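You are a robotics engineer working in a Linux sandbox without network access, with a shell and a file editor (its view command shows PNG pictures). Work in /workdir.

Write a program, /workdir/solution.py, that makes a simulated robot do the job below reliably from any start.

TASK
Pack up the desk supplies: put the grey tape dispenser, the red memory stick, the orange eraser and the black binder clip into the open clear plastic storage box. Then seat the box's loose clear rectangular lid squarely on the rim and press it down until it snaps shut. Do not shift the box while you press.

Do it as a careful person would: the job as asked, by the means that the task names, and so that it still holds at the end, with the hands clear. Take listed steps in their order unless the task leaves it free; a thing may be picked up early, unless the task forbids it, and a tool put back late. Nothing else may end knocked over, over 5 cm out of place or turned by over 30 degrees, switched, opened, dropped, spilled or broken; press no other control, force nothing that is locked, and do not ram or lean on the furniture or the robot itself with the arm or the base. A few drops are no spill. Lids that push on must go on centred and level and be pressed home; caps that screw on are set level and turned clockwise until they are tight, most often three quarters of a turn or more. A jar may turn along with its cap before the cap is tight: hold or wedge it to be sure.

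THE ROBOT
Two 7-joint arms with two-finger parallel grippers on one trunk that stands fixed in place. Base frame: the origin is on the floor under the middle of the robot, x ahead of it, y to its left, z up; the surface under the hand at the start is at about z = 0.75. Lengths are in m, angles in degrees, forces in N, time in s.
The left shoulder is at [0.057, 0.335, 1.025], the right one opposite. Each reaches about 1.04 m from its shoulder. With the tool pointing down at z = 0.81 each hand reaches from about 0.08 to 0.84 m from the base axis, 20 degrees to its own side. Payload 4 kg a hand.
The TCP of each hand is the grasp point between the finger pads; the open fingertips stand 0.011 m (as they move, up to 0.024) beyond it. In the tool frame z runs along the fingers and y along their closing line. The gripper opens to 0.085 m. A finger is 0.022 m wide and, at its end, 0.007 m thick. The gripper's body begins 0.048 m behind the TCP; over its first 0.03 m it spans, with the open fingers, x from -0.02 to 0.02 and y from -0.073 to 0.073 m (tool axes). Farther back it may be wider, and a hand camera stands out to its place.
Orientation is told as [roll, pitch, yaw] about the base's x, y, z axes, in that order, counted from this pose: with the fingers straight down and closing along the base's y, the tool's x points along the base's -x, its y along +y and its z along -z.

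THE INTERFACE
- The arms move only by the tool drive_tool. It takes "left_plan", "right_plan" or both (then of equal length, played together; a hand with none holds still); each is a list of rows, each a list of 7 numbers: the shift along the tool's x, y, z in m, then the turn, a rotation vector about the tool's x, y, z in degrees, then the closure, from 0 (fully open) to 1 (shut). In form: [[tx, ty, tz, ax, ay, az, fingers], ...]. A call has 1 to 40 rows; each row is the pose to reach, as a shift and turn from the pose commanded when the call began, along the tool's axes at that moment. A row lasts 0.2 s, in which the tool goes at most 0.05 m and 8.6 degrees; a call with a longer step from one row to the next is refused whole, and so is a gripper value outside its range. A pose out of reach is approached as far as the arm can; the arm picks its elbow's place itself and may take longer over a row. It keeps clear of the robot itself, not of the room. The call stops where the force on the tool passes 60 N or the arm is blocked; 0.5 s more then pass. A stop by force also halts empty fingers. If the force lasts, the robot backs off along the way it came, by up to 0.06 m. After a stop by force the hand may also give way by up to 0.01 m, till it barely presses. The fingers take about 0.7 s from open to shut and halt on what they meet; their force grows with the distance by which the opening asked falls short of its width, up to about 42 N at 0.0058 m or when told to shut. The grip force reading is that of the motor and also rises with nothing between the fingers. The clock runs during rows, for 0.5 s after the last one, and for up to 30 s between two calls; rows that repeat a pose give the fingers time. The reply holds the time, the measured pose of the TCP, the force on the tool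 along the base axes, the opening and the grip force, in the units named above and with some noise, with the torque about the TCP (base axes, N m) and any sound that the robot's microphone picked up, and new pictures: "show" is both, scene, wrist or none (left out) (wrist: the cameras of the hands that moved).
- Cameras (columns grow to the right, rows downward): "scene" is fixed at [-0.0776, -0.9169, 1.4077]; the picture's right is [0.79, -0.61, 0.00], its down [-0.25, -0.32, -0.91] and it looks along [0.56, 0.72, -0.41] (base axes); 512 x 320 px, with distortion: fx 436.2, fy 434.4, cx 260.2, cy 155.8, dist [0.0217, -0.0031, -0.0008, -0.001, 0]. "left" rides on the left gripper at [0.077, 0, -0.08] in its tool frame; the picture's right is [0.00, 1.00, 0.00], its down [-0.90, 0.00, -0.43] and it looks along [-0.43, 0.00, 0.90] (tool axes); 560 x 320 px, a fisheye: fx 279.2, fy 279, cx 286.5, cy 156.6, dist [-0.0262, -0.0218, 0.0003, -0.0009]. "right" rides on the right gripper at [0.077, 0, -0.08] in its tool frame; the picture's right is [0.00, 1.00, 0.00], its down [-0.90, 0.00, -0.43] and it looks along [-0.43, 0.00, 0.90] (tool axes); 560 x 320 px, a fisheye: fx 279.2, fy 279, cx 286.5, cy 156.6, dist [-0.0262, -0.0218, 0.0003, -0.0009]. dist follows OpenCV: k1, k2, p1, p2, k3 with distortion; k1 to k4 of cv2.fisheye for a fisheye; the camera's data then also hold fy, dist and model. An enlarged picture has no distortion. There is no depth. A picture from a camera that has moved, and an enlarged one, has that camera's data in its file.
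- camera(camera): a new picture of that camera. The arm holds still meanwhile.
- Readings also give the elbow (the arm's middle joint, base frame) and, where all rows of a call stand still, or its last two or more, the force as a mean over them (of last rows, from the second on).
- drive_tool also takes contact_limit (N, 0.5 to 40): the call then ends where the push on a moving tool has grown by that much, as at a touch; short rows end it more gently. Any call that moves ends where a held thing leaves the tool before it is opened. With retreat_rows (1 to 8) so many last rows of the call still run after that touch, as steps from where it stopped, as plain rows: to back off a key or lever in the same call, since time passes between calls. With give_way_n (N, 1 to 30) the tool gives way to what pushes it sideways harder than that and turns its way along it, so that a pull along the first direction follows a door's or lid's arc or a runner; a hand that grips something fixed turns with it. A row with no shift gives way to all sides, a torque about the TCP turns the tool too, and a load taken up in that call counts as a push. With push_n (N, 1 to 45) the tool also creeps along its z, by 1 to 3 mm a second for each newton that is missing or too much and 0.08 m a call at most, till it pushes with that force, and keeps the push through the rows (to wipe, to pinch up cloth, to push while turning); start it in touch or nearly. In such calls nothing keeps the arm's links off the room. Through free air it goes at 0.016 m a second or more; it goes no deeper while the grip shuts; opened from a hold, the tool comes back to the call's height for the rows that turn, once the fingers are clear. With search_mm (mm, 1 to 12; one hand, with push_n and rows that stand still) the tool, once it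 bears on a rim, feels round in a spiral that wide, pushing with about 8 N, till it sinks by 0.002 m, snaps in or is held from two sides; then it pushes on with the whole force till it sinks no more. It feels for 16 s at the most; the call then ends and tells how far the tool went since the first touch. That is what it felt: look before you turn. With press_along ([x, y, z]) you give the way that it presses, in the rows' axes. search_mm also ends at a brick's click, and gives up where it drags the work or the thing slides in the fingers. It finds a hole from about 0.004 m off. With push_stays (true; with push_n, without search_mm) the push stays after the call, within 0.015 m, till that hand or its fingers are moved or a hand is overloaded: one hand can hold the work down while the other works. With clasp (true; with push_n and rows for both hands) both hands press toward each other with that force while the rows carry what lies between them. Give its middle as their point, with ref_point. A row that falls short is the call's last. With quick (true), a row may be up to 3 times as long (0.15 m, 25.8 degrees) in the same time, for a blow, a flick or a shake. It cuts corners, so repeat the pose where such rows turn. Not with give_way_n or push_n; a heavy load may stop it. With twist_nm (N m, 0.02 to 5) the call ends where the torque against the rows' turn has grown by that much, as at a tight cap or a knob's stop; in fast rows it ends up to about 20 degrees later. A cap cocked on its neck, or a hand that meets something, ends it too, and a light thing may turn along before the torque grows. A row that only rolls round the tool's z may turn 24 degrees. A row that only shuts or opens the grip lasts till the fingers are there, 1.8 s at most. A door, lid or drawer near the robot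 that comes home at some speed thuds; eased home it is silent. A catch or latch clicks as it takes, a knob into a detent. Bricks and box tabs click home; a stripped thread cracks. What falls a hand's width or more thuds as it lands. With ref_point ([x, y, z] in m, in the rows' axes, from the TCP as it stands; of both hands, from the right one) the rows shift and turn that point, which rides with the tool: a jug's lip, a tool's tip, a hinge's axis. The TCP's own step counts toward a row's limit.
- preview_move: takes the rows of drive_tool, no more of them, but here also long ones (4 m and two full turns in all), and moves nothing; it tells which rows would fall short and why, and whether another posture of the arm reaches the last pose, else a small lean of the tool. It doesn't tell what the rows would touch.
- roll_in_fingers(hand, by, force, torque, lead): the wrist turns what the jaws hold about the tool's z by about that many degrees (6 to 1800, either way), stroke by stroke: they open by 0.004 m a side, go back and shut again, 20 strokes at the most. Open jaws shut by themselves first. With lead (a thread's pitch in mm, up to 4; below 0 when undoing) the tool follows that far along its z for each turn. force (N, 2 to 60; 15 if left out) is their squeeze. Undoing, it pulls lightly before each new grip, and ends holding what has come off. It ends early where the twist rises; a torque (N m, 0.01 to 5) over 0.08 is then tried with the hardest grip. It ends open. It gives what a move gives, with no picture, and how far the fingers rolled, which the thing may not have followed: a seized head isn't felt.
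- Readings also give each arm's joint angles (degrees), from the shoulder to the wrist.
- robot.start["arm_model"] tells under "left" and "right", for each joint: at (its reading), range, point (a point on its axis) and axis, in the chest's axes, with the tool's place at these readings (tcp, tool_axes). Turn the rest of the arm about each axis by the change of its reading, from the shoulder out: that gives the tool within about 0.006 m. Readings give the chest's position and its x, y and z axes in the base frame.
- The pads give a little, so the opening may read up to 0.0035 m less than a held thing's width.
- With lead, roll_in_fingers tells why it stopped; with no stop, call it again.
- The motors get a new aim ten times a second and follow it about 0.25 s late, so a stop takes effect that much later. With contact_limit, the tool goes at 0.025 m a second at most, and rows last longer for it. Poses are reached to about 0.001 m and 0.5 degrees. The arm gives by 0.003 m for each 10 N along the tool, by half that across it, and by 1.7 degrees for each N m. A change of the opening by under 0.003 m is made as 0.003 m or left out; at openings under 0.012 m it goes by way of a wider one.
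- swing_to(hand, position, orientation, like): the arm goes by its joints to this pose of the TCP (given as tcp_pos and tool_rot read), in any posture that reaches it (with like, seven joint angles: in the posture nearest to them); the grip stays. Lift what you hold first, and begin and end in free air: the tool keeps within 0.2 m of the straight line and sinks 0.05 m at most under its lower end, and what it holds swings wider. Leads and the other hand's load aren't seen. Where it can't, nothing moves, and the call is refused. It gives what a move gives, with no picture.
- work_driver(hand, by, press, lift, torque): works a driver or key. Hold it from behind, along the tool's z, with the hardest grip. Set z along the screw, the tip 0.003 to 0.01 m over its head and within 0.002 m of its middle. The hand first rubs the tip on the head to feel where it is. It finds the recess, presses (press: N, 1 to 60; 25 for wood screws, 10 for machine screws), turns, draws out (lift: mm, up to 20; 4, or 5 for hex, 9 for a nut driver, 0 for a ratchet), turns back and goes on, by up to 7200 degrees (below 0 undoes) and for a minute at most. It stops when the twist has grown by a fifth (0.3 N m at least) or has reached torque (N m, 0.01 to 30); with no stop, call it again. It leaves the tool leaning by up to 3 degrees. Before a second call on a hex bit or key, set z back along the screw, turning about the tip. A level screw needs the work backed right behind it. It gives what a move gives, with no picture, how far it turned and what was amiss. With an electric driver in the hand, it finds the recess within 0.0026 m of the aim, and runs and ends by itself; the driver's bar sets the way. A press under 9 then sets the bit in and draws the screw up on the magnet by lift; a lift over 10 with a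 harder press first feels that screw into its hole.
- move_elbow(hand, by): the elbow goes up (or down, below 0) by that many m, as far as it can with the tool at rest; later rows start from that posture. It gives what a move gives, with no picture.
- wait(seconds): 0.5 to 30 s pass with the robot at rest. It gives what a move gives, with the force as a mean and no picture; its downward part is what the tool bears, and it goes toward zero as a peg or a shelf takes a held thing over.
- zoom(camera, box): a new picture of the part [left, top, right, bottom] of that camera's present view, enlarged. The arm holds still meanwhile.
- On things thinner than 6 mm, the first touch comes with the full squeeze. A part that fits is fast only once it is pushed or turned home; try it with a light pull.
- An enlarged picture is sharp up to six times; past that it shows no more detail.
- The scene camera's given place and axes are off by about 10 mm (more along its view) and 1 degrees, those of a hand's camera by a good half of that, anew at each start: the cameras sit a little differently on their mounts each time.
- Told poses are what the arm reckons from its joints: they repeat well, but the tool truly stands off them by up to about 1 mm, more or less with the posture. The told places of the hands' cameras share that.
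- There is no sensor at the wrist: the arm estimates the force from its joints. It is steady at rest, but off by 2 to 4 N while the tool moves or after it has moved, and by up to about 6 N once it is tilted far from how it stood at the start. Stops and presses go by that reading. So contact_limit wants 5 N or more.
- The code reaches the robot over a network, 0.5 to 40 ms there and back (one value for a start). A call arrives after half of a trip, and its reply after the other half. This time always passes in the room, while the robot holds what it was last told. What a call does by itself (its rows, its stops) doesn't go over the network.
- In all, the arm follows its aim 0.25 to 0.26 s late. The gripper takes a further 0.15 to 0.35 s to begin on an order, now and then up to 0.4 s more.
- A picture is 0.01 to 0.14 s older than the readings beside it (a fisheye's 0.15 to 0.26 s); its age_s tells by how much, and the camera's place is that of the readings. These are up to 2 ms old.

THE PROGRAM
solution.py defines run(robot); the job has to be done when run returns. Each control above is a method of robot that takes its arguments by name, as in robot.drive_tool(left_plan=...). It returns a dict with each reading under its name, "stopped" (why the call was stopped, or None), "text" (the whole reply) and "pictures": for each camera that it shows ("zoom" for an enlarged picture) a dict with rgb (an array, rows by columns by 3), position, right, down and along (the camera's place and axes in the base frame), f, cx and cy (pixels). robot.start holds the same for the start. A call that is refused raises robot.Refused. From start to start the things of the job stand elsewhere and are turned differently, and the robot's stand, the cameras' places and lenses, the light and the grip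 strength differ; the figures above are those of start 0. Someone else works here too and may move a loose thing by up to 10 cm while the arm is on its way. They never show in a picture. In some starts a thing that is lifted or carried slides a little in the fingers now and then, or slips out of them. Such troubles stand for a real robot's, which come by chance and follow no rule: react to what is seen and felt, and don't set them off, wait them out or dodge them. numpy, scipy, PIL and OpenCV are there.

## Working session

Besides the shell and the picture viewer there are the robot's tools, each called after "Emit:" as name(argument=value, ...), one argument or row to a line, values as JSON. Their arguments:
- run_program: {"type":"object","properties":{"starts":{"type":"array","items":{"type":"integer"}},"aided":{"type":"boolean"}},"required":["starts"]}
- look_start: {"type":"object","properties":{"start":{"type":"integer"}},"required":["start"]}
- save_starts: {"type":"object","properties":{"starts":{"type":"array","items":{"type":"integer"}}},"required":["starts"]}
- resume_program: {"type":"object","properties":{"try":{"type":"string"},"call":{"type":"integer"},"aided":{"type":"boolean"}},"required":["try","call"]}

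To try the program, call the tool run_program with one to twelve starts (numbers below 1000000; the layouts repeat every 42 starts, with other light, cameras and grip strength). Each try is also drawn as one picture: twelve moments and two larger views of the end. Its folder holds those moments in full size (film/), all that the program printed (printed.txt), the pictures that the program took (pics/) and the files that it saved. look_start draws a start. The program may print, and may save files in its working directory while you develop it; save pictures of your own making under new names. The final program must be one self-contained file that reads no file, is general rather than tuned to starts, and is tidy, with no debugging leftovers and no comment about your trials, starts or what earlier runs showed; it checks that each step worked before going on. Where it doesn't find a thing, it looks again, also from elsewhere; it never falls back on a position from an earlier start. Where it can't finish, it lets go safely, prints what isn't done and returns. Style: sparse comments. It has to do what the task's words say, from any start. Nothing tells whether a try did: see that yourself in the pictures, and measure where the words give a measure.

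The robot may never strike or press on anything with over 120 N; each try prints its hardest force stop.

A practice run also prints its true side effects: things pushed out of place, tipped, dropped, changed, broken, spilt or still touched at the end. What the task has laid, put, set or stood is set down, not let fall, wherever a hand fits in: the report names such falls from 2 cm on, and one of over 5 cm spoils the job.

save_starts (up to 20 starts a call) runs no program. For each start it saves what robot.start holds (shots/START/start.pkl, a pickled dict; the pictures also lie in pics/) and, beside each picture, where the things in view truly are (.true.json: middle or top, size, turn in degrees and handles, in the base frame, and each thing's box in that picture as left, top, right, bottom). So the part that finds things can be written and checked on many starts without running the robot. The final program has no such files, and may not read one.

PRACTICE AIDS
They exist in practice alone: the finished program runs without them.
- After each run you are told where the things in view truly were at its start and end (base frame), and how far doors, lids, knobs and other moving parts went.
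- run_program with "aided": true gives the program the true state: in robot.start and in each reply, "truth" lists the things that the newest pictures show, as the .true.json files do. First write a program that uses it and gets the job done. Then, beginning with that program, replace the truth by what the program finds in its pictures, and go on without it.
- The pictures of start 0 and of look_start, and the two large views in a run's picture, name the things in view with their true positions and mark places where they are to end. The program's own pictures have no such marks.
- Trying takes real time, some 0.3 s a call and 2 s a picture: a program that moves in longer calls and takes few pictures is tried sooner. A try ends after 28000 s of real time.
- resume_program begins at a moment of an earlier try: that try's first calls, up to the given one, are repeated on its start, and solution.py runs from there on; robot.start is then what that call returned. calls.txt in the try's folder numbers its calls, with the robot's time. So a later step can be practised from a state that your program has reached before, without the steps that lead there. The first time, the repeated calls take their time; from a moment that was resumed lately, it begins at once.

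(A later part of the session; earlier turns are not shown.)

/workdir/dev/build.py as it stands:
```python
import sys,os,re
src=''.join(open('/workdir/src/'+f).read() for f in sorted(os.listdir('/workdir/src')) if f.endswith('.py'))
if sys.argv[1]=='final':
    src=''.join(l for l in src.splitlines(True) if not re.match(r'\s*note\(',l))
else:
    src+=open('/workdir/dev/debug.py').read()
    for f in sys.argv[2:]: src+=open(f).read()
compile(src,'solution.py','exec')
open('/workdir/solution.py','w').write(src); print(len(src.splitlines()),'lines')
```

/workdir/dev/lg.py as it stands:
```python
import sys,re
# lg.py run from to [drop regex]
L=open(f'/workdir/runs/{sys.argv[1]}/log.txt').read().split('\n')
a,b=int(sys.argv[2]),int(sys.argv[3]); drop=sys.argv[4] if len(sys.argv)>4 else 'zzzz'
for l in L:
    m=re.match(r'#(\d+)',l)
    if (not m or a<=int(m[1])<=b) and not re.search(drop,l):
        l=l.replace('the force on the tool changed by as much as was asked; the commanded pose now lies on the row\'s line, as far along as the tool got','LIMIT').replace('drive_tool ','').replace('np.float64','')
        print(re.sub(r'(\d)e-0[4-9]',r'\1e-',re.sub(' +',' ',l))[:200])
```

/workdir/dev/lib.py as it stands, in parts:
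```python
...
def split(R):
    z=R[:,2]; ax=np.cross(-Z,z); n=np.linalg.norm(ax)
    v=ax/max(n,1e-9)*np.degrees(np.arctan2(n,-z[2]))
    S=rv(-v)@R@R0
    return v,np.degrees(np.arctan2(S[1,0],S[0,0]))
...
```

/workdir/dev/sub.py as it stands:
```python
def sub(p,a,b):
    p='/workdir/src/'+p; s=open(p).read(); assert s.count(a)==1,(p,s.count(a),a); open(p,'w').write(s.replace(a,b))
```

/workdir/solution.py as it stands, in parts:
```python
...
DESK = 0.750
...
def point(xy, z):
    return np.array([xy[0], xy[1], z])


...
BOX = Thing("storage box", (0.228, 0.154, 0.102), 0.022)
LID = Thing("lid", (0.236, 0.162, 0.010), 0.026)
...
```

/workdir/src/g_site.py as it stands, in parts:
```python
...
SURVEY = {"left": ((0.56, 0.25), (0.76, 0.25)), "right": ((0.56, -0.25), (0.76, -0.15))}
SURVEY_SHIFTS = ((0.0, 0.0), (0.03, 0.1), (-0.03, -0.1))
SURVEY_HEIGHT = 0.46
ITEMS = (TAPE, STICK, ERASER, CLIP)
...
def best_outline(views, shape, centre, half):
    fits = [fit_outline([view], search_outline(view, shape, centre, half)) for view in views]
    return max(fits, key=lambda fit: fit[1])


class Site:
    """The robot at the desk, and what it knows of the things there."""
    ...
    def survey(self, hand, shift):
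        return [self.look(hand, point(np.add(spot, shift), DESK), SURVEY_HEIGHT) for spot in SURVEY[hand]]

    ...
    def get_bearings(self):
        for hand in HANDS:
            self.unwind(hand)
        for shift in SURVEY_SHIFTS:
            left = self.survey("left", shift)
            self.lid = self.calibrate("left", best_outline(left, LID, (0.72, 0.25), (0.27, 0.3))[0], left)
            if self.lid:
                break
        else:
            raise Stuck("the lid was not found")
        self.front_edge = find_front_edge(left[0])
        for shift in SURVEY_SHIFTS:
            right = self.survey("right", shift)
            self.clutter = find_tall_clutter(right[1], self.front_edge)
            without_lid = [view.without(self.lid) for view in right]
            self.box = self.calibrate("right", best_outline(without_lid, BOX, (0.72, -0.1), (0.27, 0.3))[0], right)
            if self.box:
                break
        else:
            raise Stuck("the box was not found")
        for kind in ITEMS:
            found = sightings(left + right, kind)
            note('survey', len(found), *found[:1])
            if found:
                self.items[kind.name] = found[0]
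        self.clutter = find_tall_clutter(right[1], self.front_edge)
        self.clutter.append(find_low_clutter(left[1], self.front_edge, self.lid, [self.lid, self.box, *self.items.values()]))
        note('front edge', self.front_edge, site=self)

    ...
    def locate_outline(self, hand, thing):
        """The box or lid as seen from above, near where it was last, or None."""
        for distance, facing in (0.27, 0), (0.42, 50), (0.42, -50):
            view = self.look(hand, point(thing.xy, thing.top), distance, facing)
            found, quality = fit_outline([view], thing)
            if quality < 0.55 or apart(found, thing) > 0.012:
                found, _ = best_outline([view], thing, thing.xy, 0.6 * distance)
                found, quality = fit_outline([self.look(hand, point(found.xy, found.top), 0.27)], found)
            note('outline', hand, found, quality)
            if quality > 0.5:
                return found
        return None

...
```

```bash
cd /workdir; grep -l "left the tool" runs/03[5-9]*/log.txt; grep -h "left the tool" runs/03[5-9]*/log.txt | sed 's/the commanded pose is now the measured one//' | cut -c1-200; python dev/lg.py 039_start63 26 60 | cut -c1-190; python dev/lg.py 039_start54 36 60 | cut -c1-190
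```

```text
runs/037_start19/log.txt
runs/037_start21/log.txt
runs/038_start46/log.txt
runs/039_start54/log.txt
runs/039_start57/log.txt
runs/039_start63/log.txt
#95 t217    SAYS drive_tool stopped in row 7 (right hand): the held thing left the tool;  (r [0.579 -0.0934 0.886] [-0.3 0 -0.3] [5 51 -41 70 32 72 -1])
#47 t89    SAYS drive_tool stopped in row 5 (right hand): the held thing left the tool;  (r [0.633 -0.424 0.867] [2 -0.3 -1.1] [-10 47 -0 69 1 66 1])
#35 t72    SAYS drive_tool stopped in row 6 (right hand): the held thing left the tool;  (r [0.673 -0.374 0.878] [1.4 1.2 0.2] [-1 43 -1 77 10 51 -40])
#48 t106    SAYS drive_tool stopped in row 5 (right hand): the held thing left the tool;  (r [0.75 -0.0303 0.85] [-0.4 -0.1 -1.3] [19 59 -14 51 15 53 -2])
#95 t221    SAYS drive_tool stopped in row 4 (right hand): the held thing left the tool;  (r [0.606 -0.225 0.847] [0.2 -0.2 1.4] [29 42 8 90 26 46 -96])
#35 t74    SAYS drive_tool stopped in row 5 (right hand): the held thing left the tool;  (r [0.631 -0.425 0.872] [-1.5 0 0] [-11 44 -2 73 2 61 0])
#44 t94    SAYS drive_tool stopped in row 5 (right hand): the held thing left the tool;  (r [0.633 -0.426 0.872] [-1 1.4 -0.9] [-10 51 -0 60 0 77 0])
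#27 t53 calibrated right <storag 0.588,-0.092,177 err 0.2,-0.6,0.0> 0.8443 [0.909 -0.94 -3.41 0.406 0.264 -0.222]
#27 t53 survey 1 <tape d 0.631,-0.427,-9 err -1.9,-2.5,0.0>
#27 t53 survey 1 <memory 0.602,0.085,-20 err -0.6,0.3,-1.0>
#27 t53 survey 1 <eraser 0.558,-0.222,-103 err -0.4,-1.1,-0.7>
#27 t53 survey 3 <binder 0.522,0.380,-36 err 0.3,1.3,1.2>
#27 t53 front edge 0.4800
#29 t60 close look tape dispenser <tape d 0.632,-0.425,-8 err -0.9,-0.0,1.0> 0.0000
#29 t60 plan tape dispenser right 0 0.0167 0.0063 [0.29 1.18 -0.04 0 0.14 0.11 0 180 -0.04 0.01 0.01 -0.01]
#31 t63 pre-grasp <tape d 0.636,-0.427,-9 err 3.0,-1.6,0.0> 0.0000
#34 t72 gripped 0.0581 0.0580 <tape d 0.632,-0.425,-8 err -0.9,-0.0,1.0>
#35 t74 SAYS stopped in row 5 (right hand): the held thing left the tool; the commanded pose is now the measured one (r [0.631 -0.425 0.872] [-1.5 0 0] [-11 44 -2 73 2 61 0])
#37 t77 outline right <storag 0.589,-0.092,177 err 0.8,-0.6,-0.0> 0.9245
#39 t79 close look tape dispenser <tape d 0.633,-0.426,-9 err -0.9,0.3,0.0> 0.0000
#39 t79 plan tape dispenser right 0 0.0149 0.0064 [0.28 -7.48 0.08 0 0.06 0.11 0 -0.41 0.07 -1.14 0.03 -0.01]
#43 t92 gripped 0.0581 0.0580 <tape d 0.633,-0.426,-9 err -0.9,0.3,0.0>
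#44 t92 TRUE tape dispenser [0.635, -0.422, 0.786] -9 tilt 0 [0.75, 0.822]
#44 t94 SAYS stopped in row 5 (right hand): the held thing left the tool; the commanded pose is now the measured one (r [0.633 -0.426 0.872] [-1 1.4 -0.9] [-10 51 -0 60 0 77 0])
#46 t96 outline right <storag 0.589,-0.092,177 err 0.7,-0.5,-0.0> 0.9151
#48 t99 close look tape dispenser <tape d 0.634,-0.423,-9 err -0.9,-0.5,0.0> 0.0000
#48 t99 plan tape dispenser right 0 0.0125 0.0059 [0.2 -0.94 -0.13 0 0.05 -0.02 0.02 180 -2.31 0.1 0.68 -0]
#52 t112 gripped 0.0581 0.0580 <tape d 0.634,-0.423,-9 err -0.9,0.5,0.0>
#53 t112 TRUE tape dispenser [0.635, -0.422, 0.913] -9 tilt 0 [0.877, 0.949]
#54 t114 TRUE tape dispenser [0.597, -0.09, 0.905] -3 tilt 3 [0.867, 0.942]
#55 t116 moved? <storag 0.589,-0.092,177 err 0.7,-0.5,-0.0> 0.0849 0.0000 0.0000
#56 t116 TRUE tape dispenser [0.594, -0.095, 0.791] -3 tilt 2 [0.754, 0.828]
#56 t122 SAYS stopped in row 13 (right hand): LIMIT (r [0.594 -0.095 0.798] [-1.9 0.3 -4.4] [24 52 0 71 2 58 -29])
#56 t122 put 0.0090 0.0581 [-1.9 0.3 -4.4] <tape d 0.594,-0.094,-3 err -0.3,0.6,-0.0>
#60 t127 close look tape dispenser <tape d 0.594,-0.096,-3 err -0.3,-0.6,0.0> 0.0000
#60 t127 follow box <storag 0.589,-0.091,177 err -0.3,-0.6,0.0> 0.8774
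#60 t127 room <tape d 0.594,-0.096,-3 err -0.3,-0.6,0.0> 0.0047 0.0372 right 0.0040 [0.17 -1.63 -0.05 0.03 0.19 0.11 0.24 179 2.56 -1.37 0.76 -0.03]

#36 t76 TRUE tape dispenser [0.737, -0.076, 0.913] 28 tilt 2 [0.874, 0.951]
#37 t78 moved? <storag 0.761,-0.062,28 err -0.5,1.0,0.8> 0.0943 0.0000 0.0000
#38 t78 TRUE tape dispenser [0.74, -0.075, 0.792] 28 tilt 1 [0.754, 0.83]
#38 t84 put 0.0018 0.0579 [1 -0.6 -5.3] <tape d 0.739,-0.074,28 err -1.0,0.6,0.1>
#42 t89 close look tape dispenser <tape d 0.739,-0.073,29 err -2.5,1.5,0.0> 0.0000
#42 t89 follow box <storag 0.759,-0.062,28 err -1.5,1.5,0.9> 0.8302
#42 t89 room <tape d 0.739,-0.073,29 err -2.5,1.5,0.0> 0.0008 0.0375 right 0.0041 [0.04 15.3 0.13 0.03 0.03 -0.1 0.24 0.52 -0.64 -4.55 0.28 -0.01]
#46 t103 gripped 0.0189 0.0190 <tape d 0.739,-0.073,29 err -1.5,0.5,0.0>
#47 t103 TRUE tape dispenser [0.74, -0.074, 0.793] 29 tilt 0 [0.756, 0.83]
#48 t104 TRUE tape dispenser [0.735, -0.06, 0.79] 31 tilt 0 [0.754, 0.826]
#48 t104 TRUE storage box [0.755, -0.055, 0.801] 29 tilt 0 [0.75, 0.852]
#48 t106 SAYS stopped in row 5 (right hand): the held thing left the tool; the commanded pose is now the measured one (r [0.75 -0.0303 0.85] [-0.4 -0.1 -1.3] [19 59 -14 51 15 53 -2])
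#49 t106 TRUE tape dispenser [0.74, -0.072, 0.79] 28 tilt 0 [0.754, 0.826]
#49 t106 TRUE storage box [0.761, -0.068, 0.801] 26 tilt 0 [0.75, 0.852]
#52 t111 close look tape dispenser <tape d 0.739,-0.070,29 err -1.0,2.5,1.0> 0.0000
#52 t111 follow box <storag 0.760,-0.066,27 err -0.5,2.1,0.6> 0.8868
#52 t111 room <tape d 0.739,-0.070,29 err -1.0,2.5,1.0> 0.0063 0.0378 right 0.0039 [0.25 14.7 3.63 0.03 0.1 -0.11 0.25 0.18 -0.84 -3.41 0.23 -0.03]
#56 t129 gripped 0.0195 0.0190 <tape d 0.739,-0.070,29 err -1.0,1.5,1.0>
#57 t129 TRUE tape dispenser [0.74, -0.068, 0.795] 29 tilt 3 [0.756, 0.834]
#58 t130 TRUE tape dispenser [0.723, -0.044, 0.801] 27 tilt 5 [0.759, 0.843]
#59 t132 TRUE tape dispenser [0.724, -0.045, 0.795] 27 tilt 4 [0.754, 0.837]
#60 t133 TRUE tape dispenser [0.725, -0.043, 0.79] 28 tilt 0 [0.754, 0.826]
```

```bash
cd /workdir; for f in runs/03[5-9]*/log.txt; do n=$(grep -c "TRUE storage box" $f); if [ $n -gt 0 ]; then echo "== $f"; grep -B2 "TRUE storage box" $f | grep -v '^--' | sed 's/tilt 0 \[0.75, 0.852\]//; s/  */ /g' | cut -c1-110 | grep -E "storage box|put |gripped|slid |room|pressed|SAYS|clasp"; fi; done
```

```text
== runs/035_start10/log.txt
#123 t266 TRUE storage box [0.82, -0.126, 0.801] -2 
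#147 t317 TRUE storage box [0.821, -0.121, 0.801] -2 
== runs/036_start15/log.txt
#49 t107 TRUE storage box [0.84, -0.133, 0.801] -113 
== runs/036_start19/log.txt
#38 t81 put 0.0007 0.0579 [0.8 -0.3 -3.9] <tape d 0.796,-0.039,-50 err -0.3,0.4,-0.2>
#39 t81 TRUE storage box [0.799, -0.07, 0.801] 129 
#40 t82 TRUE storage box [0.796, -0.072, 0.801] 129 
#47 t107 gripped 0.0195 0.0190 <tape d 0.798,-0.034,-50 err -0.7,2.3,0.0>
#49 t108 TRUE storage box [0.794, -0.074, 0.801] 131 
#50 t110 TRUE storage box [0.792, -0.072, 0.801] 131 
#51 t111 TRUE storage box [0.79, -0.07, 0.801] 131 
== runs/037_start19/log.txt
#40 t83 TRUE storage box [0.796, -0.071, 0.801] 129 
== runs/038_start46/log.txt
#58 t121 TRUE storage box [0.787, -0.049, 0.801] 40 
#59 t123 TRUE storage box [0.781, -0.05, 0.801] 41 
== runs/038_start50/log.txt
#38 t86 put 0.0074 0.0580 [-1.6 4.2 3.1] <tape d 0.848,-0.113,86 err -2.0,-2.5,0.3>
#39 t86 TRUE storage box [0.83, -0.086, 0.801] 86 
#143 t336 TRUE storage box [0.832, -0.08, 0.801] 84 
== runs/038_start52/log.txt
#92 t206 TRUE storage box [0.82, -0.13, 0.801] -2 
== runs/039_start54/log.txt
#48 t104 TRUE storage box [0.755, -0.055, 0.801] 29 
#48 t106 SAYS drive_tool stopped in row 5 (right hand): the held thing left the tool; the commanded pose is no
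#49 t106 TRUE storage box [0.761, -0.068, 0.801] 26 
== runs/039_start61/log.txt
#40 t86 TRUE storage box [0.797, -0.071, 0.801] 130 
```

```bash
cd /workdir; python dev/lg.py 035_start10 120 175 | cut -c1-150; echo; python dev/lg.py 038_start50 34 44 | cut -c1-150;  python dev/lg.py 038_start50 138 146 | cut -c1-150; echo;  python dev/lg.py 039_start61 28 44 | cut -c1-170
```

```text
#121 t265 pre-grasp <eraser 0.833,-0.253,180 err -0.3,-0.3,-0.1> 0.0650
#123 t266 TRUE tape dispenser [0.799, -0.163, 0.79] -4 tilt 0 [0.754, 0.826]
#123 t266 TRUE storage box [0.82, -0.126, 0.801] -2 tilt 0 [0.75, 0.852]
#123 t266 TRUE memory stick [0.902, -0.106, 0.759] -87 tilt 0 [0.754, 0.765]
#123 t272 SAYS stopped in row 13 (right hand): LIMIT (r [0.812 -0.256 0.788] [-1.3 1.3 -0.8] [-6 76 -42 30 35 72 -13])
#127 t277 close look eraser <eraser 0.833,-0.253,180 err -0.3,0.2,-0.2> 0.0967
#127 t277 plan eraser right 0 -0.0484 -0.0080 [0.91 8.54 8 0.01 0.98 -0.04 0.22 -93.5 -1.43 -12.2 0.55 -0.03]
#131 t289 gripped 0.0224 0.0220 <eraser 0.833,-0.253,180 err -0.3,0.2,0.8>
#132 t290 eased 0.0224 23
#133 t290 TRUE eraser [0.814, -0.27, 0.882] 179 tilt 1 [0.876, 0.888]
#134 t292 TRUE eraser [0.798, -0.107, 0.884] -97 tilt 21 [0.875, 0.894]
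#135 t295 moved? <storag 0.821,-0.125,-2 err 1.2,0.3,-0.2> 0.4057 0.6226 0.0100
#137 t296 TRUE eraser [0.815, -0.27, 0.882] 179 tilt 0 [0.876, 0.887]
#138 t299 TRUE eraser [0.834, -0.253, 0.756] 179 tilt 0 [0.75, 0.762]
#138 t305 put 0.0012 0.0224 [-1.1 1.1 0.2] <eraser 0.812,-0.100,-95 err -21.6,153.1,85.8>
#142 t310 outline right <storag 0.821,-0.125,-2 err 0.9,-0.4,-0.3> 0.8962
#144 t312 close look eraser <eraser 0.833,-0.252,177 err -0.7,1.4,-2.1> 0.0523
#144 t312 plan eraser right 0 -0.0263 -0.0031 [0.79 13.2 8 0 0.06 0.19 0.21 -96 -3.01 -18.8 0.57 -0.02]
#147 t317 TRUE tape dispenser [0.799, -0.158, 0.79] -3 tilt 0 [0.754, 0.826]
#147 t317 TRUE storage box [0.821, -0.121, 0.801] -2 tilt 0 [0.75, 0.852]
#147 t317 TRUE memory stick [0.902, -0.102, 0.759] -86 tilt 0 [0.754, 0.765]
#148 t322 TRUE memory stick [0.902, -0.099, 0.759] -86 tilt 0 [0.754, 0.765]
#148 t322 TRUE eraser [0.834, -0.251, 0.756] 176 tilt 0 [0.75, 0.762]
#148 t324 gripped 0.0224 0.0220 <eraser 0.833,-0.252,177 err -0.7,-0.6,0.9>
#149 t325 eased 0.0224 22.7
#150 t325 TRUE eraser [0.832, -0.251, 0.883] 176 tilt 0 [0.877, 0.888]
#151 t327 TRUE eraser [0.839, -0.107, 0.886] -99 tilt 27 [0.876, 0.896]
#152 t330 moved? <storag 0.822,-0.118,-2 err 0.6,0.6,0.2> 0.6038 0.6132 0.0080
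#153 t330 TRUE eraser [0.866, -0.094, 0.764] -99 tilt 27 [0.754, 0.775]
#153 t336 put 0.0013 0.0224 [-0.9 -0.1 -0.6] <eraser 0.865,-0.095,-98 err -0.7,-1.4,0.6>
#154 t336 TRUE eraser [0.866, -0.094, 0.76] -99 tilt 0 [0.754, 0.766]
#157 t342 close look eraser <eraser 0.867,-0.095,-99 err 1.1,-0.7,0.3> 0.0574
#157 t342 follow box <storag 0.822,-0.120,-2 err 1.0,-0.7,0.4> 0.4528
#160 t348 close look binder clip <binder 0.659,0.362,-177 err -2.3,1.5,-1.0> 0.1775
#160 t348 plan binder clip left 0 0.0039 0.0067 [0.88 -6.02 -7.07 -0.02 0.14 0.06 0.2 72.6 -15.1 -27.8 0.45 0]
#162 t351 pre-grasp <binder 0.666,0.362,-176 err 4.6,1.3,0.3> 0.1672
#165 t360 gripped 0.0332 0.0320 <binder 0.659,0.362,-177 err -2.3,0.5,-1.0>
#166 t361 eased 0.0332 23
#167 t361 TRUE binder clip [0.663, 0.364, 0.886] 94 tilt 0 [0.877, 0.894]
#168 t363 TRUE binder clip [0.804, -0.081, 0.897] -15 tilt 38 [0.878, 0.916]
#169 t367 moved? <storag 0.821,-0.129,-1 err -0.1,-9.9,0.7> 0.5849 0.3019 0.0098
#171 t368 TRUE binder clip [0.662, 0.365, 0.884] 94 tilt 0 [0.875, 0.893]
#172 t372 TRUE binder clip [0.661, 0.362, 0.759] 94 tilt 0 [0.751, 0.768]
#172 t377 put 0.0007 0.0327 [0.6 0 2.2] <binder 0.836,-0.089,70 err 175.1,-451.2,-114.4>


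#34 t74 gripped 0.0592 0.0580 <tape d 0.542,-0.356,-161 err -0.3,-0.3,0.0>
#35 t74 TRUE tape dispenser [0.542, -0.356, 0.913] -161 tilt 0 [0.877, 0.949]
#36 t76 TRUE tape dispenser [0.823, -0.122, 0.911] 87 tilt 17 [0.864, 0.959]
#37 t80 moved? <storag 0.833,-0.087,86 err -0.2,-0.7,0.5> 0.0283 0.0000 0.0000
#38 t80 TRUE tape dispenser [0.85, -0.11, 0.797] 86 tilt 16 [0.754, 0.839]
#38 t86 put 0.0074 0.0580 [-1.6 4.2 3.1] <tape d 0.848,-0.113,86 err -2.0,-2.5,0.3>
#39 t86 TRUE tape dispenser [0.858, -0.111, 0.79] 86 tilt 0 [0.754, 0.826]
#39 t86 TRUE storage box [0.83, -0.086, 0.801] 86 tilt 0 [0.75, 0.852]
#42 t94 close look tape dispenser <tape d 0.859,-0.113,86 err 1.3,-1.5,0.0> 0.0000
#42 t94 follow box <storag 0.830,-0.087,87 err -0.2,-0.7,0.6> 0.7736
#42 t94 room <tape d 0.859,-0.113,86 err 1.3,-1.5,0.0> 0.0309 0.0294 right -0.0880 [0.27 32 -8 0.03 0.63 -0.09 0.19 -0.09 0.04 -3.62 0.78 -0.01]

#138 t320 outline left <lid 0.820,0.219,90 err 0.2,-0.9,0.0> 0.8636
#138 t320 lid plan -0.0384 ([0.83 -0.0868] 86.65 0.8460 ((0 180) {'left': (27.0), 'right': (33.0)}))
#141 t330 moved? <lid 0.820,0.217,90 err -0.5,-2.9,0.2> 0.4273 0.4273 0.0025
#143 t336 TRUE tape dispenser [0.859, -0.107, 0.79] 84 tilt 0 [0.754, 0.826]
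#143 t336 TRUE storage box [0.832, -0.08, 0.801] 84 tilt 0 [0.75, 0.852]
#143 t336 TRUE memory stick [0.817, -0.001, 0.759] 155 tilt 0 [0.754, 0.765]
#143 t336 TRUE eraser [0.798, -0.072, 0.76] 178 tilt 0 [0.754, 0.766]
#143 t336 TRUE binder clip [0.796, -0.11, 0.762] 81 tilt 0 [0.754, 0.771]
#143 t336 TRUE box lid [0.82, 0.216, 0.755] -90 tilt 0 [0.75, 0.76]
#143 t338 clasp 0.0022 [0.2 -1.3 1.2] [-1.5 -2.2 6.8] <lid 0.820,0.219,90 err 0.2,3.1,0.0>
#144 t338 TRUE box lid [0.82, 0.211, 0.755] -90 tilt 0 [0.75, 0.76]


#29 t58 close look tape dispenser <tape d 0.699,-0.395,19 err -2.3,0.0,0.0> 0.0000
#29 t58 plan tape dispenser right 0 0.0081 0.0041 [0.4 -2.38 0.07 0 0.15 0.12 -0.08 -0.04 8.58 -10.3 0.92 -0.03]
#31 t62 pre-grasp <tape d 0.704,-0.394,19 err 3.4,1.3,0.0> 0.0000
#34 t72 gripped 0.0580 0.0580 <tape d 0.699,-0.395,19 err -2.3,0.0,0.0>
#35 t72 TRUE tape dispenser [0.702, -0.394, 0.913] 19 tilt 0 [0.877, 0.949]
#36 t74 TRUE tape dispenser [0.768, -0.052, 0.919] 129 tilt 13 [0.877, 0.96]
#37 t78 moved? <storag 0.800,-0.068,130 err -0.6,-0.2,-0.3> 0.0755 0.0000 0.0000
#38 t78 TRUE tape dispenser [0.791, -0.037, 0.796] 130 tilt 13 [0.754, 0.838]
#38 t84 put 0.0008 0.0580 [0.2 0.2 -4.8] <tape d 0.793,-0.039,130 err 2.2,-2.3,-0.4>
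#39 t84 TRUE tape dispenser [0.798, -0.032, 0.79] 130 tilt 0 [0.754, 0.826]
#40 t86 TRUE tape dispenser [0.795, -0.034, 0.79] 131 tilt 0 [0.754, 0.826]
#40 t86 TRUE storage box [0.797, -0.071, 0.801] 130 tilt 0 [0.75, 0.852]
#42 t92 close look tape dispenser <tape d 0.794,-0.033,131 err -1.5,0.7,0.0> 0.0000
#42 t92 follow box <storag 0.796,-0.070,131 err -0.6,0.7,0.6> 0.7642
#42 t92 room <tape d 0.794,-0.033,131 err -1.5,0.7,0.0> 0.0219 0.0353 left 0.0040 [0.92 19.6 4.31 0.03 0.14 0.11 0.23 -0.2 -1.52 0.51 0.2 -0.01]
```

```bash
cd /workdir; cat > dev/moved.py <<'E'
import re,glob,sys,numpy as np
for f in sorted(glob.glob('/workdir/runs/0[2-9]*/log.txt')):
    L=open(f).read().split('\n')
    for i,l in enumerate(L):
        m=re.search(r'gripped (\S+) \S+ <(\S+).*err (\S+),(\S+),(\S+)>',l)
        if m and float(m[1])<0.002: print(f.split('/')[3],'missed',l[:110])
        if re.search(r'pre-grasp\s*$',l): print(f.split('/')[3],l[:60], '|', L[i-1][:60])
        m=re.search(r'moved\? <(\S+) .*> (\S+) (\S+) (\S+)',l)
        if m and float(m[2])>0.3 and (float(m[3])<0.4*float(m[2]) or float(m[4])>0.008): print(f.split('/')[3],l[:110])
E
python dev/moved.py
```

```text
022_start0 missed #51 t115 gripped 0.0000 0.0220 <eraser 0.587,-0.008,79 err 38.9,58.9,8.4>
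022_start1 #82 t155 pre-grasp | #80 t150 plan eraser right True 0.0162 0.0118 [0.76 11.4 -0.
022_start1 #86 t162 pre-grasp | #84 t158 plan eraser right True 0.0159 0.0120 [0.57 19.1 0.1
022_start1 #90 t170 pre-grasp | #88 t166 plan eraser right True 0.0163 0.0118 [0.85 10.3 0.4
022_start1 #94 t177 pre-grasp | #92 t173 plan eraser right True 0.0163 0.0118 [0.85 10.3 0.4
022_start1 #98 t185 pre-grasp | #96 t181 plan eraser right True 0.0161 0.0119 [1 23 -0.07 0 
022_start1 #102 t193 pre-grasp | #100 t188 plan eraser right True 0.0163 0.0119 [0.85 14.6 -0
022_start1 #106 t200 pre-grasp | #104 t196 plan eraser right True 0.0158 0.0120 [0.7 8.39 1.4
022_start1 #110 t208 pre-grasp | #108 t204 plan eraser right True 0.0156 0.0120 [0.72 10.5 1.
022_start2 missed #35 t74 gripped 0.0000 0.0320 <binder 0.693,0.224,-8 err -2.9,63.9,-16.7>
023_start4 missed #102 t246 gripped 0.0000 0.0320 <binder 0.595,0.229,-147 err -8.1,47.4,34.8>
025_start1 missed #98 t213 gripped 0.0000 0.0320 <binder 0.731,0.126,-122 err -5.4,-49.3,-10.5>
025_start3 missed #76 t160 gripped 0.0000 0.0190 <memory 0.590,0.340,-53 err 61.0,10.7,-0.9>
025_start8 missed #94 t229 gripped 0.0000 0.0190 <memory 0.542,-0.085,-179 err 70.8,-12.0,0.5>
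035_start10 missed #113 t245 gripped 0.0000 0.0620 <eraser 0.798,-0.257,179 err -34.9,-4.2,-1.5>
035_start10 #135 t295 moved? <storag 0.821,-0.125,-2 err 1.2,0.3,-0.2> 0.4057 0.6226 0.0100
035_start10 #169 t367 moved? <storag 0.821,-0.129,-1 err -0.1,-9.9,0.7> 0.5849 0.3019 0.0098
035_start10 #188 t411 moved? <storag 0.822,-0.129,-1 err 0.9,-10.4,0.9> 0.5849 0.0000 0.0119
035_start10 #207 t456 moved? <storag 0.820,-0.127,1 err -1.4,-7.8,3.3> 0.4151 0.0000 0.0137
035_start11 #68 t140 moved? <storag 0.791,-0.104,15 err -2.5,-1.9,0.0> 0.4340 0.0000 0.0035
035_start4 missed #82 t174 gripped 0.0000 0.0220 <eraser 0.556,-0.079,114 err 22.5,-48.8,0.4>
035_start7 missed #63 t141 gripped 0.0000 0.0190 <memory 0.606,0.284,-27 err 36.0,91.6,-22.2>
035_start9 #68 t138 moved? <storag 0.828,-0.099,25 err -1.4,-0.1,0.6> 0.3019 0.0000 0.0026
036_start13 missed #65 t152 gripped 0.0000 0.0190 <memory 0.702,0.355,109 err -3.6,-78.8,2.7>
036_start15 missed #110 t246 gripped 0.0000 0.0320 <binder 0.649,0.378,93 err 40.7,-79.5,18.5>
036_start16 missed #63 t145 gripped 0.0000 0.0190 <memory 0.677,0.223,164 err 80.2,-38.3,3.2>
037_start19 missed #82 t191 gripped 0.0000 0.0220 <eraser 0.506,-0.061,42 err -63.1,40.8,-2.4>
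037_start21 missed #124 t273 gripped 0.0000 0.0320 <binder 0.525,0.377,-35 err -4.1,-64.1,5.8>
037_start24 #67 t140 moved? <storag 0.769,-0.097,172 err -4.7,-5.0,-0.3> 0.3396 0.0000 0.0093
037_start25 missed #63 t140 gripped 0.0000 0.0190 <memory 0.755,0.158,90 err 50.1,38.9,-10.0>
038_start43 missed #63 t137 gripped 0.0000 0.0190 <memory 0.697,0.230,-164 err 51.1,51.1,5.5>
038_start45 missed #50 t122 gripped 0.0000 0.0190 <memory 0.589,0.339,-53 err -50.0,18.7,-7.0>
038_start47 missed #101 t249 gripped 0.0000 0.0320 <binder 0.643,0.130,-47 err 55.0,41.9,-8.5>
038_start49 missed #83 t205 gripped 0.0000 0.0220 <eraser 0.700,-0.399,-83 err -26.3,-75.7,3.7>
038_start50 #84 t198 moved? <storag 0.831,-0.088,86 err 1.1,-1.8,0.3> 0.3396 0.0000 0.0000
038_start50 #132 t307 moved? <lid 0.815,0.224,90 err -4.6,3.6,-0.2> 0.4364 0.0000 0.0073
038_start52 missed #34 t72 gripped 0.0000 0.0580 <tape d 0.603,-0.413,-111 err -83.8,13.7,5.0>
039_start54 missed #90 t212 gripped 0.0000 0.0220 <eraser 0.642,-0.225,-171 err 10.2,-53.4,0.2>
039_start55 missed #65 t166 gripped 0.0000 0.0190 <memory 0.701,0.356,109 err 31.9,50.9,16.6>
039_start64 #103 t239 moved? <storag 0.784,-0.089,6 err -1.1,0.4,0.3> 0.3113 0.0000 0.0000
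039_start65 #94 t217 pre-grasp | #92 t210 plan binder clip left 0 0.0134 0.0091 [0.91 6.4 -3.
```

```bash
cd /workdir; PYTHONPATH=dev python - <<'E'
from sub import sub
sub('g_site.py','''SURVEY_SHIFTS = ((0.0, 0.0), (0.03, 0.1), (-0.03, -0.1))
''','''SURVEY_SHIFTS = np.array([(0.0, 0.0), (0.03, 0.1), (-0.03, -0.1)])
SURVEY_RANGE = (0.27, 0.3)
''')
sub('g_site.py','''best_outline(left, LID, (0.72, 0.25), (0.27, 0.3))[0]''','''best_outline(left, LID, shift + (0.72, 0.25), SURVEY_RANGE)''')
sub('g_site.py','''best_outline(without_lid, BOX, (0.72, -0.1), (0.27, 0.3))[0]''','''best_outline(without_lid, BOX, shift + (0.72, -0.1), SURVEY_RANGE)''')
sub('g_site.py','''    return max(fits, key=lambda fit: fit[1])


class Site''','''    return max(fits, key=lambda fit: fit[1])[0]


class Site''')
sub('g_site.py','''                found, _ = best_outline(''','''                found = best_outline(''')
sub('g_site.py','''point(np.add(spot, shift), DESK)''','''point(shift + spot, DESK)''')
E
grep -n "best_outline\|SURVEY_SHIFTS" src/*.py dev/*.py | cut -c1-170; python dev/build.py final; python - <<'E'
import ast,re
src=open('/workdir/solution.py').read()
tree=ast.parse(src)
# unused top-level names, methods, and locals
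names=[]
for n in ast.walk(tree):
    if isinstance(n,(ast.FunctionDef,ast.ClassDef)): names.append(n.name)
for n in tree.body:
    if isinstance(n,ast.Assign):
        names+= [t.id for t in ast.walk(n.targets[0]) if isinstance(t,ast.Name)]
    if isinstance(n,(ast.Import,ast.ImportFrom)): names+=[a.asname or a.name for a in n.names]
for n in set(names):
    if len(re.findall(r'\b'+n+r'\b',src))<2: print('unused',n)
for f in ast.walk(tree):
    if isinstance(f,ast.FunctionDef):
        st={n.id for n in ast.walk(f) if isinstance(n,ast.Name) and isinstance(n.ctx,ast.Store)}|{a.arg for a in f.args.args}
        ld={n.id for n in ast.walk(f) if isinstance(n,ast.Name) and isinstance(n.ctx,ast.Load)}
        u=st-ld-{'_','self'}
        if u: print(f.name,u)
attrs={n.attr for n in ast.walk(tree) if isinstance(n,ast.Attribute) and isinstance(n.ctx,ast.Store)}-{n.attr for n in ast.walk(tree) if isinstance(n,ast.Attribute) and isinstance(n.ctx,ast.Load)}
print('attrs',attrs)
print([ (i+1,len(l)) for i,l in enumerate(src.split('\n')) if len(l)>130])
E
```

```text
src/g_site.py:6:SURVEY_SHIFTS = np.array([(0.0, 0.0), (0.03, 0.1), (-0.03, -0.1)])
src/g_site.py:47:def best_outline(views, shape, centre, half):
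src/g_site.py:119:        for shift in SURVEY_SHIFTS:
src/g_site.py:121:            self.lid = self.calibrate("left", best_outline(left, LID, shift + (0.72, 0.25), SURVEY_RANGE), left)
src/g_site.py:127:        for shift in SURVEY_SHIFTS:
src/g_site.py:131:            self.box = self.calibrate("right", best_outline(without_lid, BOX, shift + (0.72, -0.1), SURVEY_RANGE), right)
src/g_site.py:152:        for shift, hand in product(SURVEY_SHIFTS if afield else (), HANDS):
src/g_site.py:180:                found = best_outline([view], thing, thing.xy, 0.6 * distance)
1561 lines
attrs set()
[(515, 132), (539, 133), (770, 141), (1208, 139), (1329, 136)]
```

```bash
cd /workdir; awk 'length>124 {print FILENAME": "FNR": "$0}' src/*.py | grep -v "note(" ; grep -n "0 \* " src/*.py | cut -c1-160
```

```text
src/c_things.py: 89:               [(0.0195, pad + 0.006, tip - 0.039), (0.015, knee[0] + 0.005, knee[1] + 0.005), (0.015, knee[0] + 0.0065, knee[1]),
src/d_vision.py: 196:             badness = (2 * abs(np.log(sizes[0] / length)) + 0.8 * abs(np.log(sizes[1] / np.clip(sizes[1], kind.size[2], width)))
src/d_vision.py: 203:                 xy, yaw, own = spots.mean(0), bearing(directions[:, 1 - crosswise]), sizes[1] if crosswise else length + 0.001
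src/d_vision.py: 221:         outer, inner = (view.sample(centres + (edges[:, :3] + k * edges[:, 3:]) @ turn_z(angle).T)[..., 1] for k in (inset, -inset))
src/d_vision.py: 245:         strip, tint, frame, beyond = (cv2.filter2D(image, -1, (part / part.sum()).astype(np.float32), borderType=cv2.BORDER_CONSTANT)
src/d_vision.py: 308:             walls = cv2.fillConvexPoly(np.zeros_like(dark), cv2.convexHull(np.vstack([contour, nearer])), 1) & (light < -0.4)
src/e_plan.py: 107:     return sum(0.012 * (np.linalg.norm(place - spot, axis=-1) < 0.03) * np.clip(5 * (axes * turned).sum((-1, -2)) - 14, 0, 1)
src/e_plan.py: 149:         place = item.centre + spot[:, None] * heading(item.yaw) - axes[:, :, 2] * (tip - min(0.014, 0.4 * (item.size[2] - self.grip.height)))
src/e_plan.py: 154:         return place, axes, way_out(axes, blend, TRAVEL_FLOOR - item.foot), (offset, np.swapaxes(level, 1, 2) @ turn_z(item.yaw))
src/f_lid.py: 23:     place = point(lid.xy, lid.foot + 0.0012) + SIDE[hand] * (lid.size[style.span] / 2 + PAD_HALF_WIDTH + gap) * heading(axis)
src/f_lid.py: 103:         options += [(via[turned, spot], index, lid.at(lid.xy + shifts[spot, :2], poses[turned].yaw), to_stop[turned, spot].copy())
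src/f_lid.py: 112:             best, step = worth, (lid.at(lid.xy + shifts[index, :2], lid.yaw), None) if index else (target, best_clasp(throughout))
src/g_site.py: 142:         self.clutter.append(find_low_clutter(left[1], self.front_edge, self.lid, [self.lid, self.box, *self.items.values()]))
src/g_site.py: 169:                     item.foot = BOX_FLOOR if self.in_box(item) else self.lid.top if self.lid.outside(item.centre) < 0 else DESK
src/h_pack.py: 35:     return Goal(site.box, site.clutter, lambda shell: (shell.mean(1) - site.box.centre) @ (0.5 * along - 2 * side * across) + 0.003 * side)
src/h_pack.py: 163:         plan = max((Shift(hand, item, site.box, site.clutter).solve(corner_goal(site, side)) for hand, side in product(HANDS, (-1, 1))),
src/c_things.py:38:            normal, along = heading(90.0 * side), heading(90.0 * side + 90)
src/c_things.py:44:                normals.append(heading(90.0 * side + angle))
src/d_vision.py:204:                yaw += 180 * (end_detail(view, xy, yaw + 180, own) > end_detail(view, xy, yaw, own))
src/d_vision.py:260:        to_dark_hub = item.yaw + 180 * (beside_strip[:11].mean() < beside_strip[-11:].mean())
src/e_plan.py:64:    swing = leaning(tilt, arm + 0 * tilt)
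src/e_plan.py:65:    axes = swing @ attitude(arm + side, CAMERA_PITCH + 0 * side, arm + side)
src/e_plan.py:70:        cost = np.where(room > 0, abs(tilt) + 0.6 * abs(side - facing) + 300 * extra, np.inf)
src/e_plan.py:146:        facing = item.yaw + self.grip.turn + 180 * (flip > 0.5)
src/e_plan.py:160:        item_axes = turn(np.stack([tilt_x, tilt_y, 0 * yaw], -1)) @ turn_z(area.yaw + yaw)
src/e_plan.py:162:        centre = area.centre + np.stack([u, v, 0 * u], -1) * area.size @ turn_z(area.yaw).T
src/e_plan.py:224:        yaw = 180 * round(wrap(item.yaw - box.yaw) / 180)
src/f_lid.py:16:    return (lid.yaw + 90 * style.span) % 180
src/f_lid.py:25:    return place, attitude(axis + style.facing + 0 * leans, leans, axis - 90 + 0 * leans)
src/h_pack.py:124:    if not (arms.holds(hand) and carry(site, plan, (*arms.aim[hand], 0 * UP), plan.pick)):
src/i_close.py:11:    arm = bearing(spots[0] - SHOULDER[hand]) + 0 * LEANS
```

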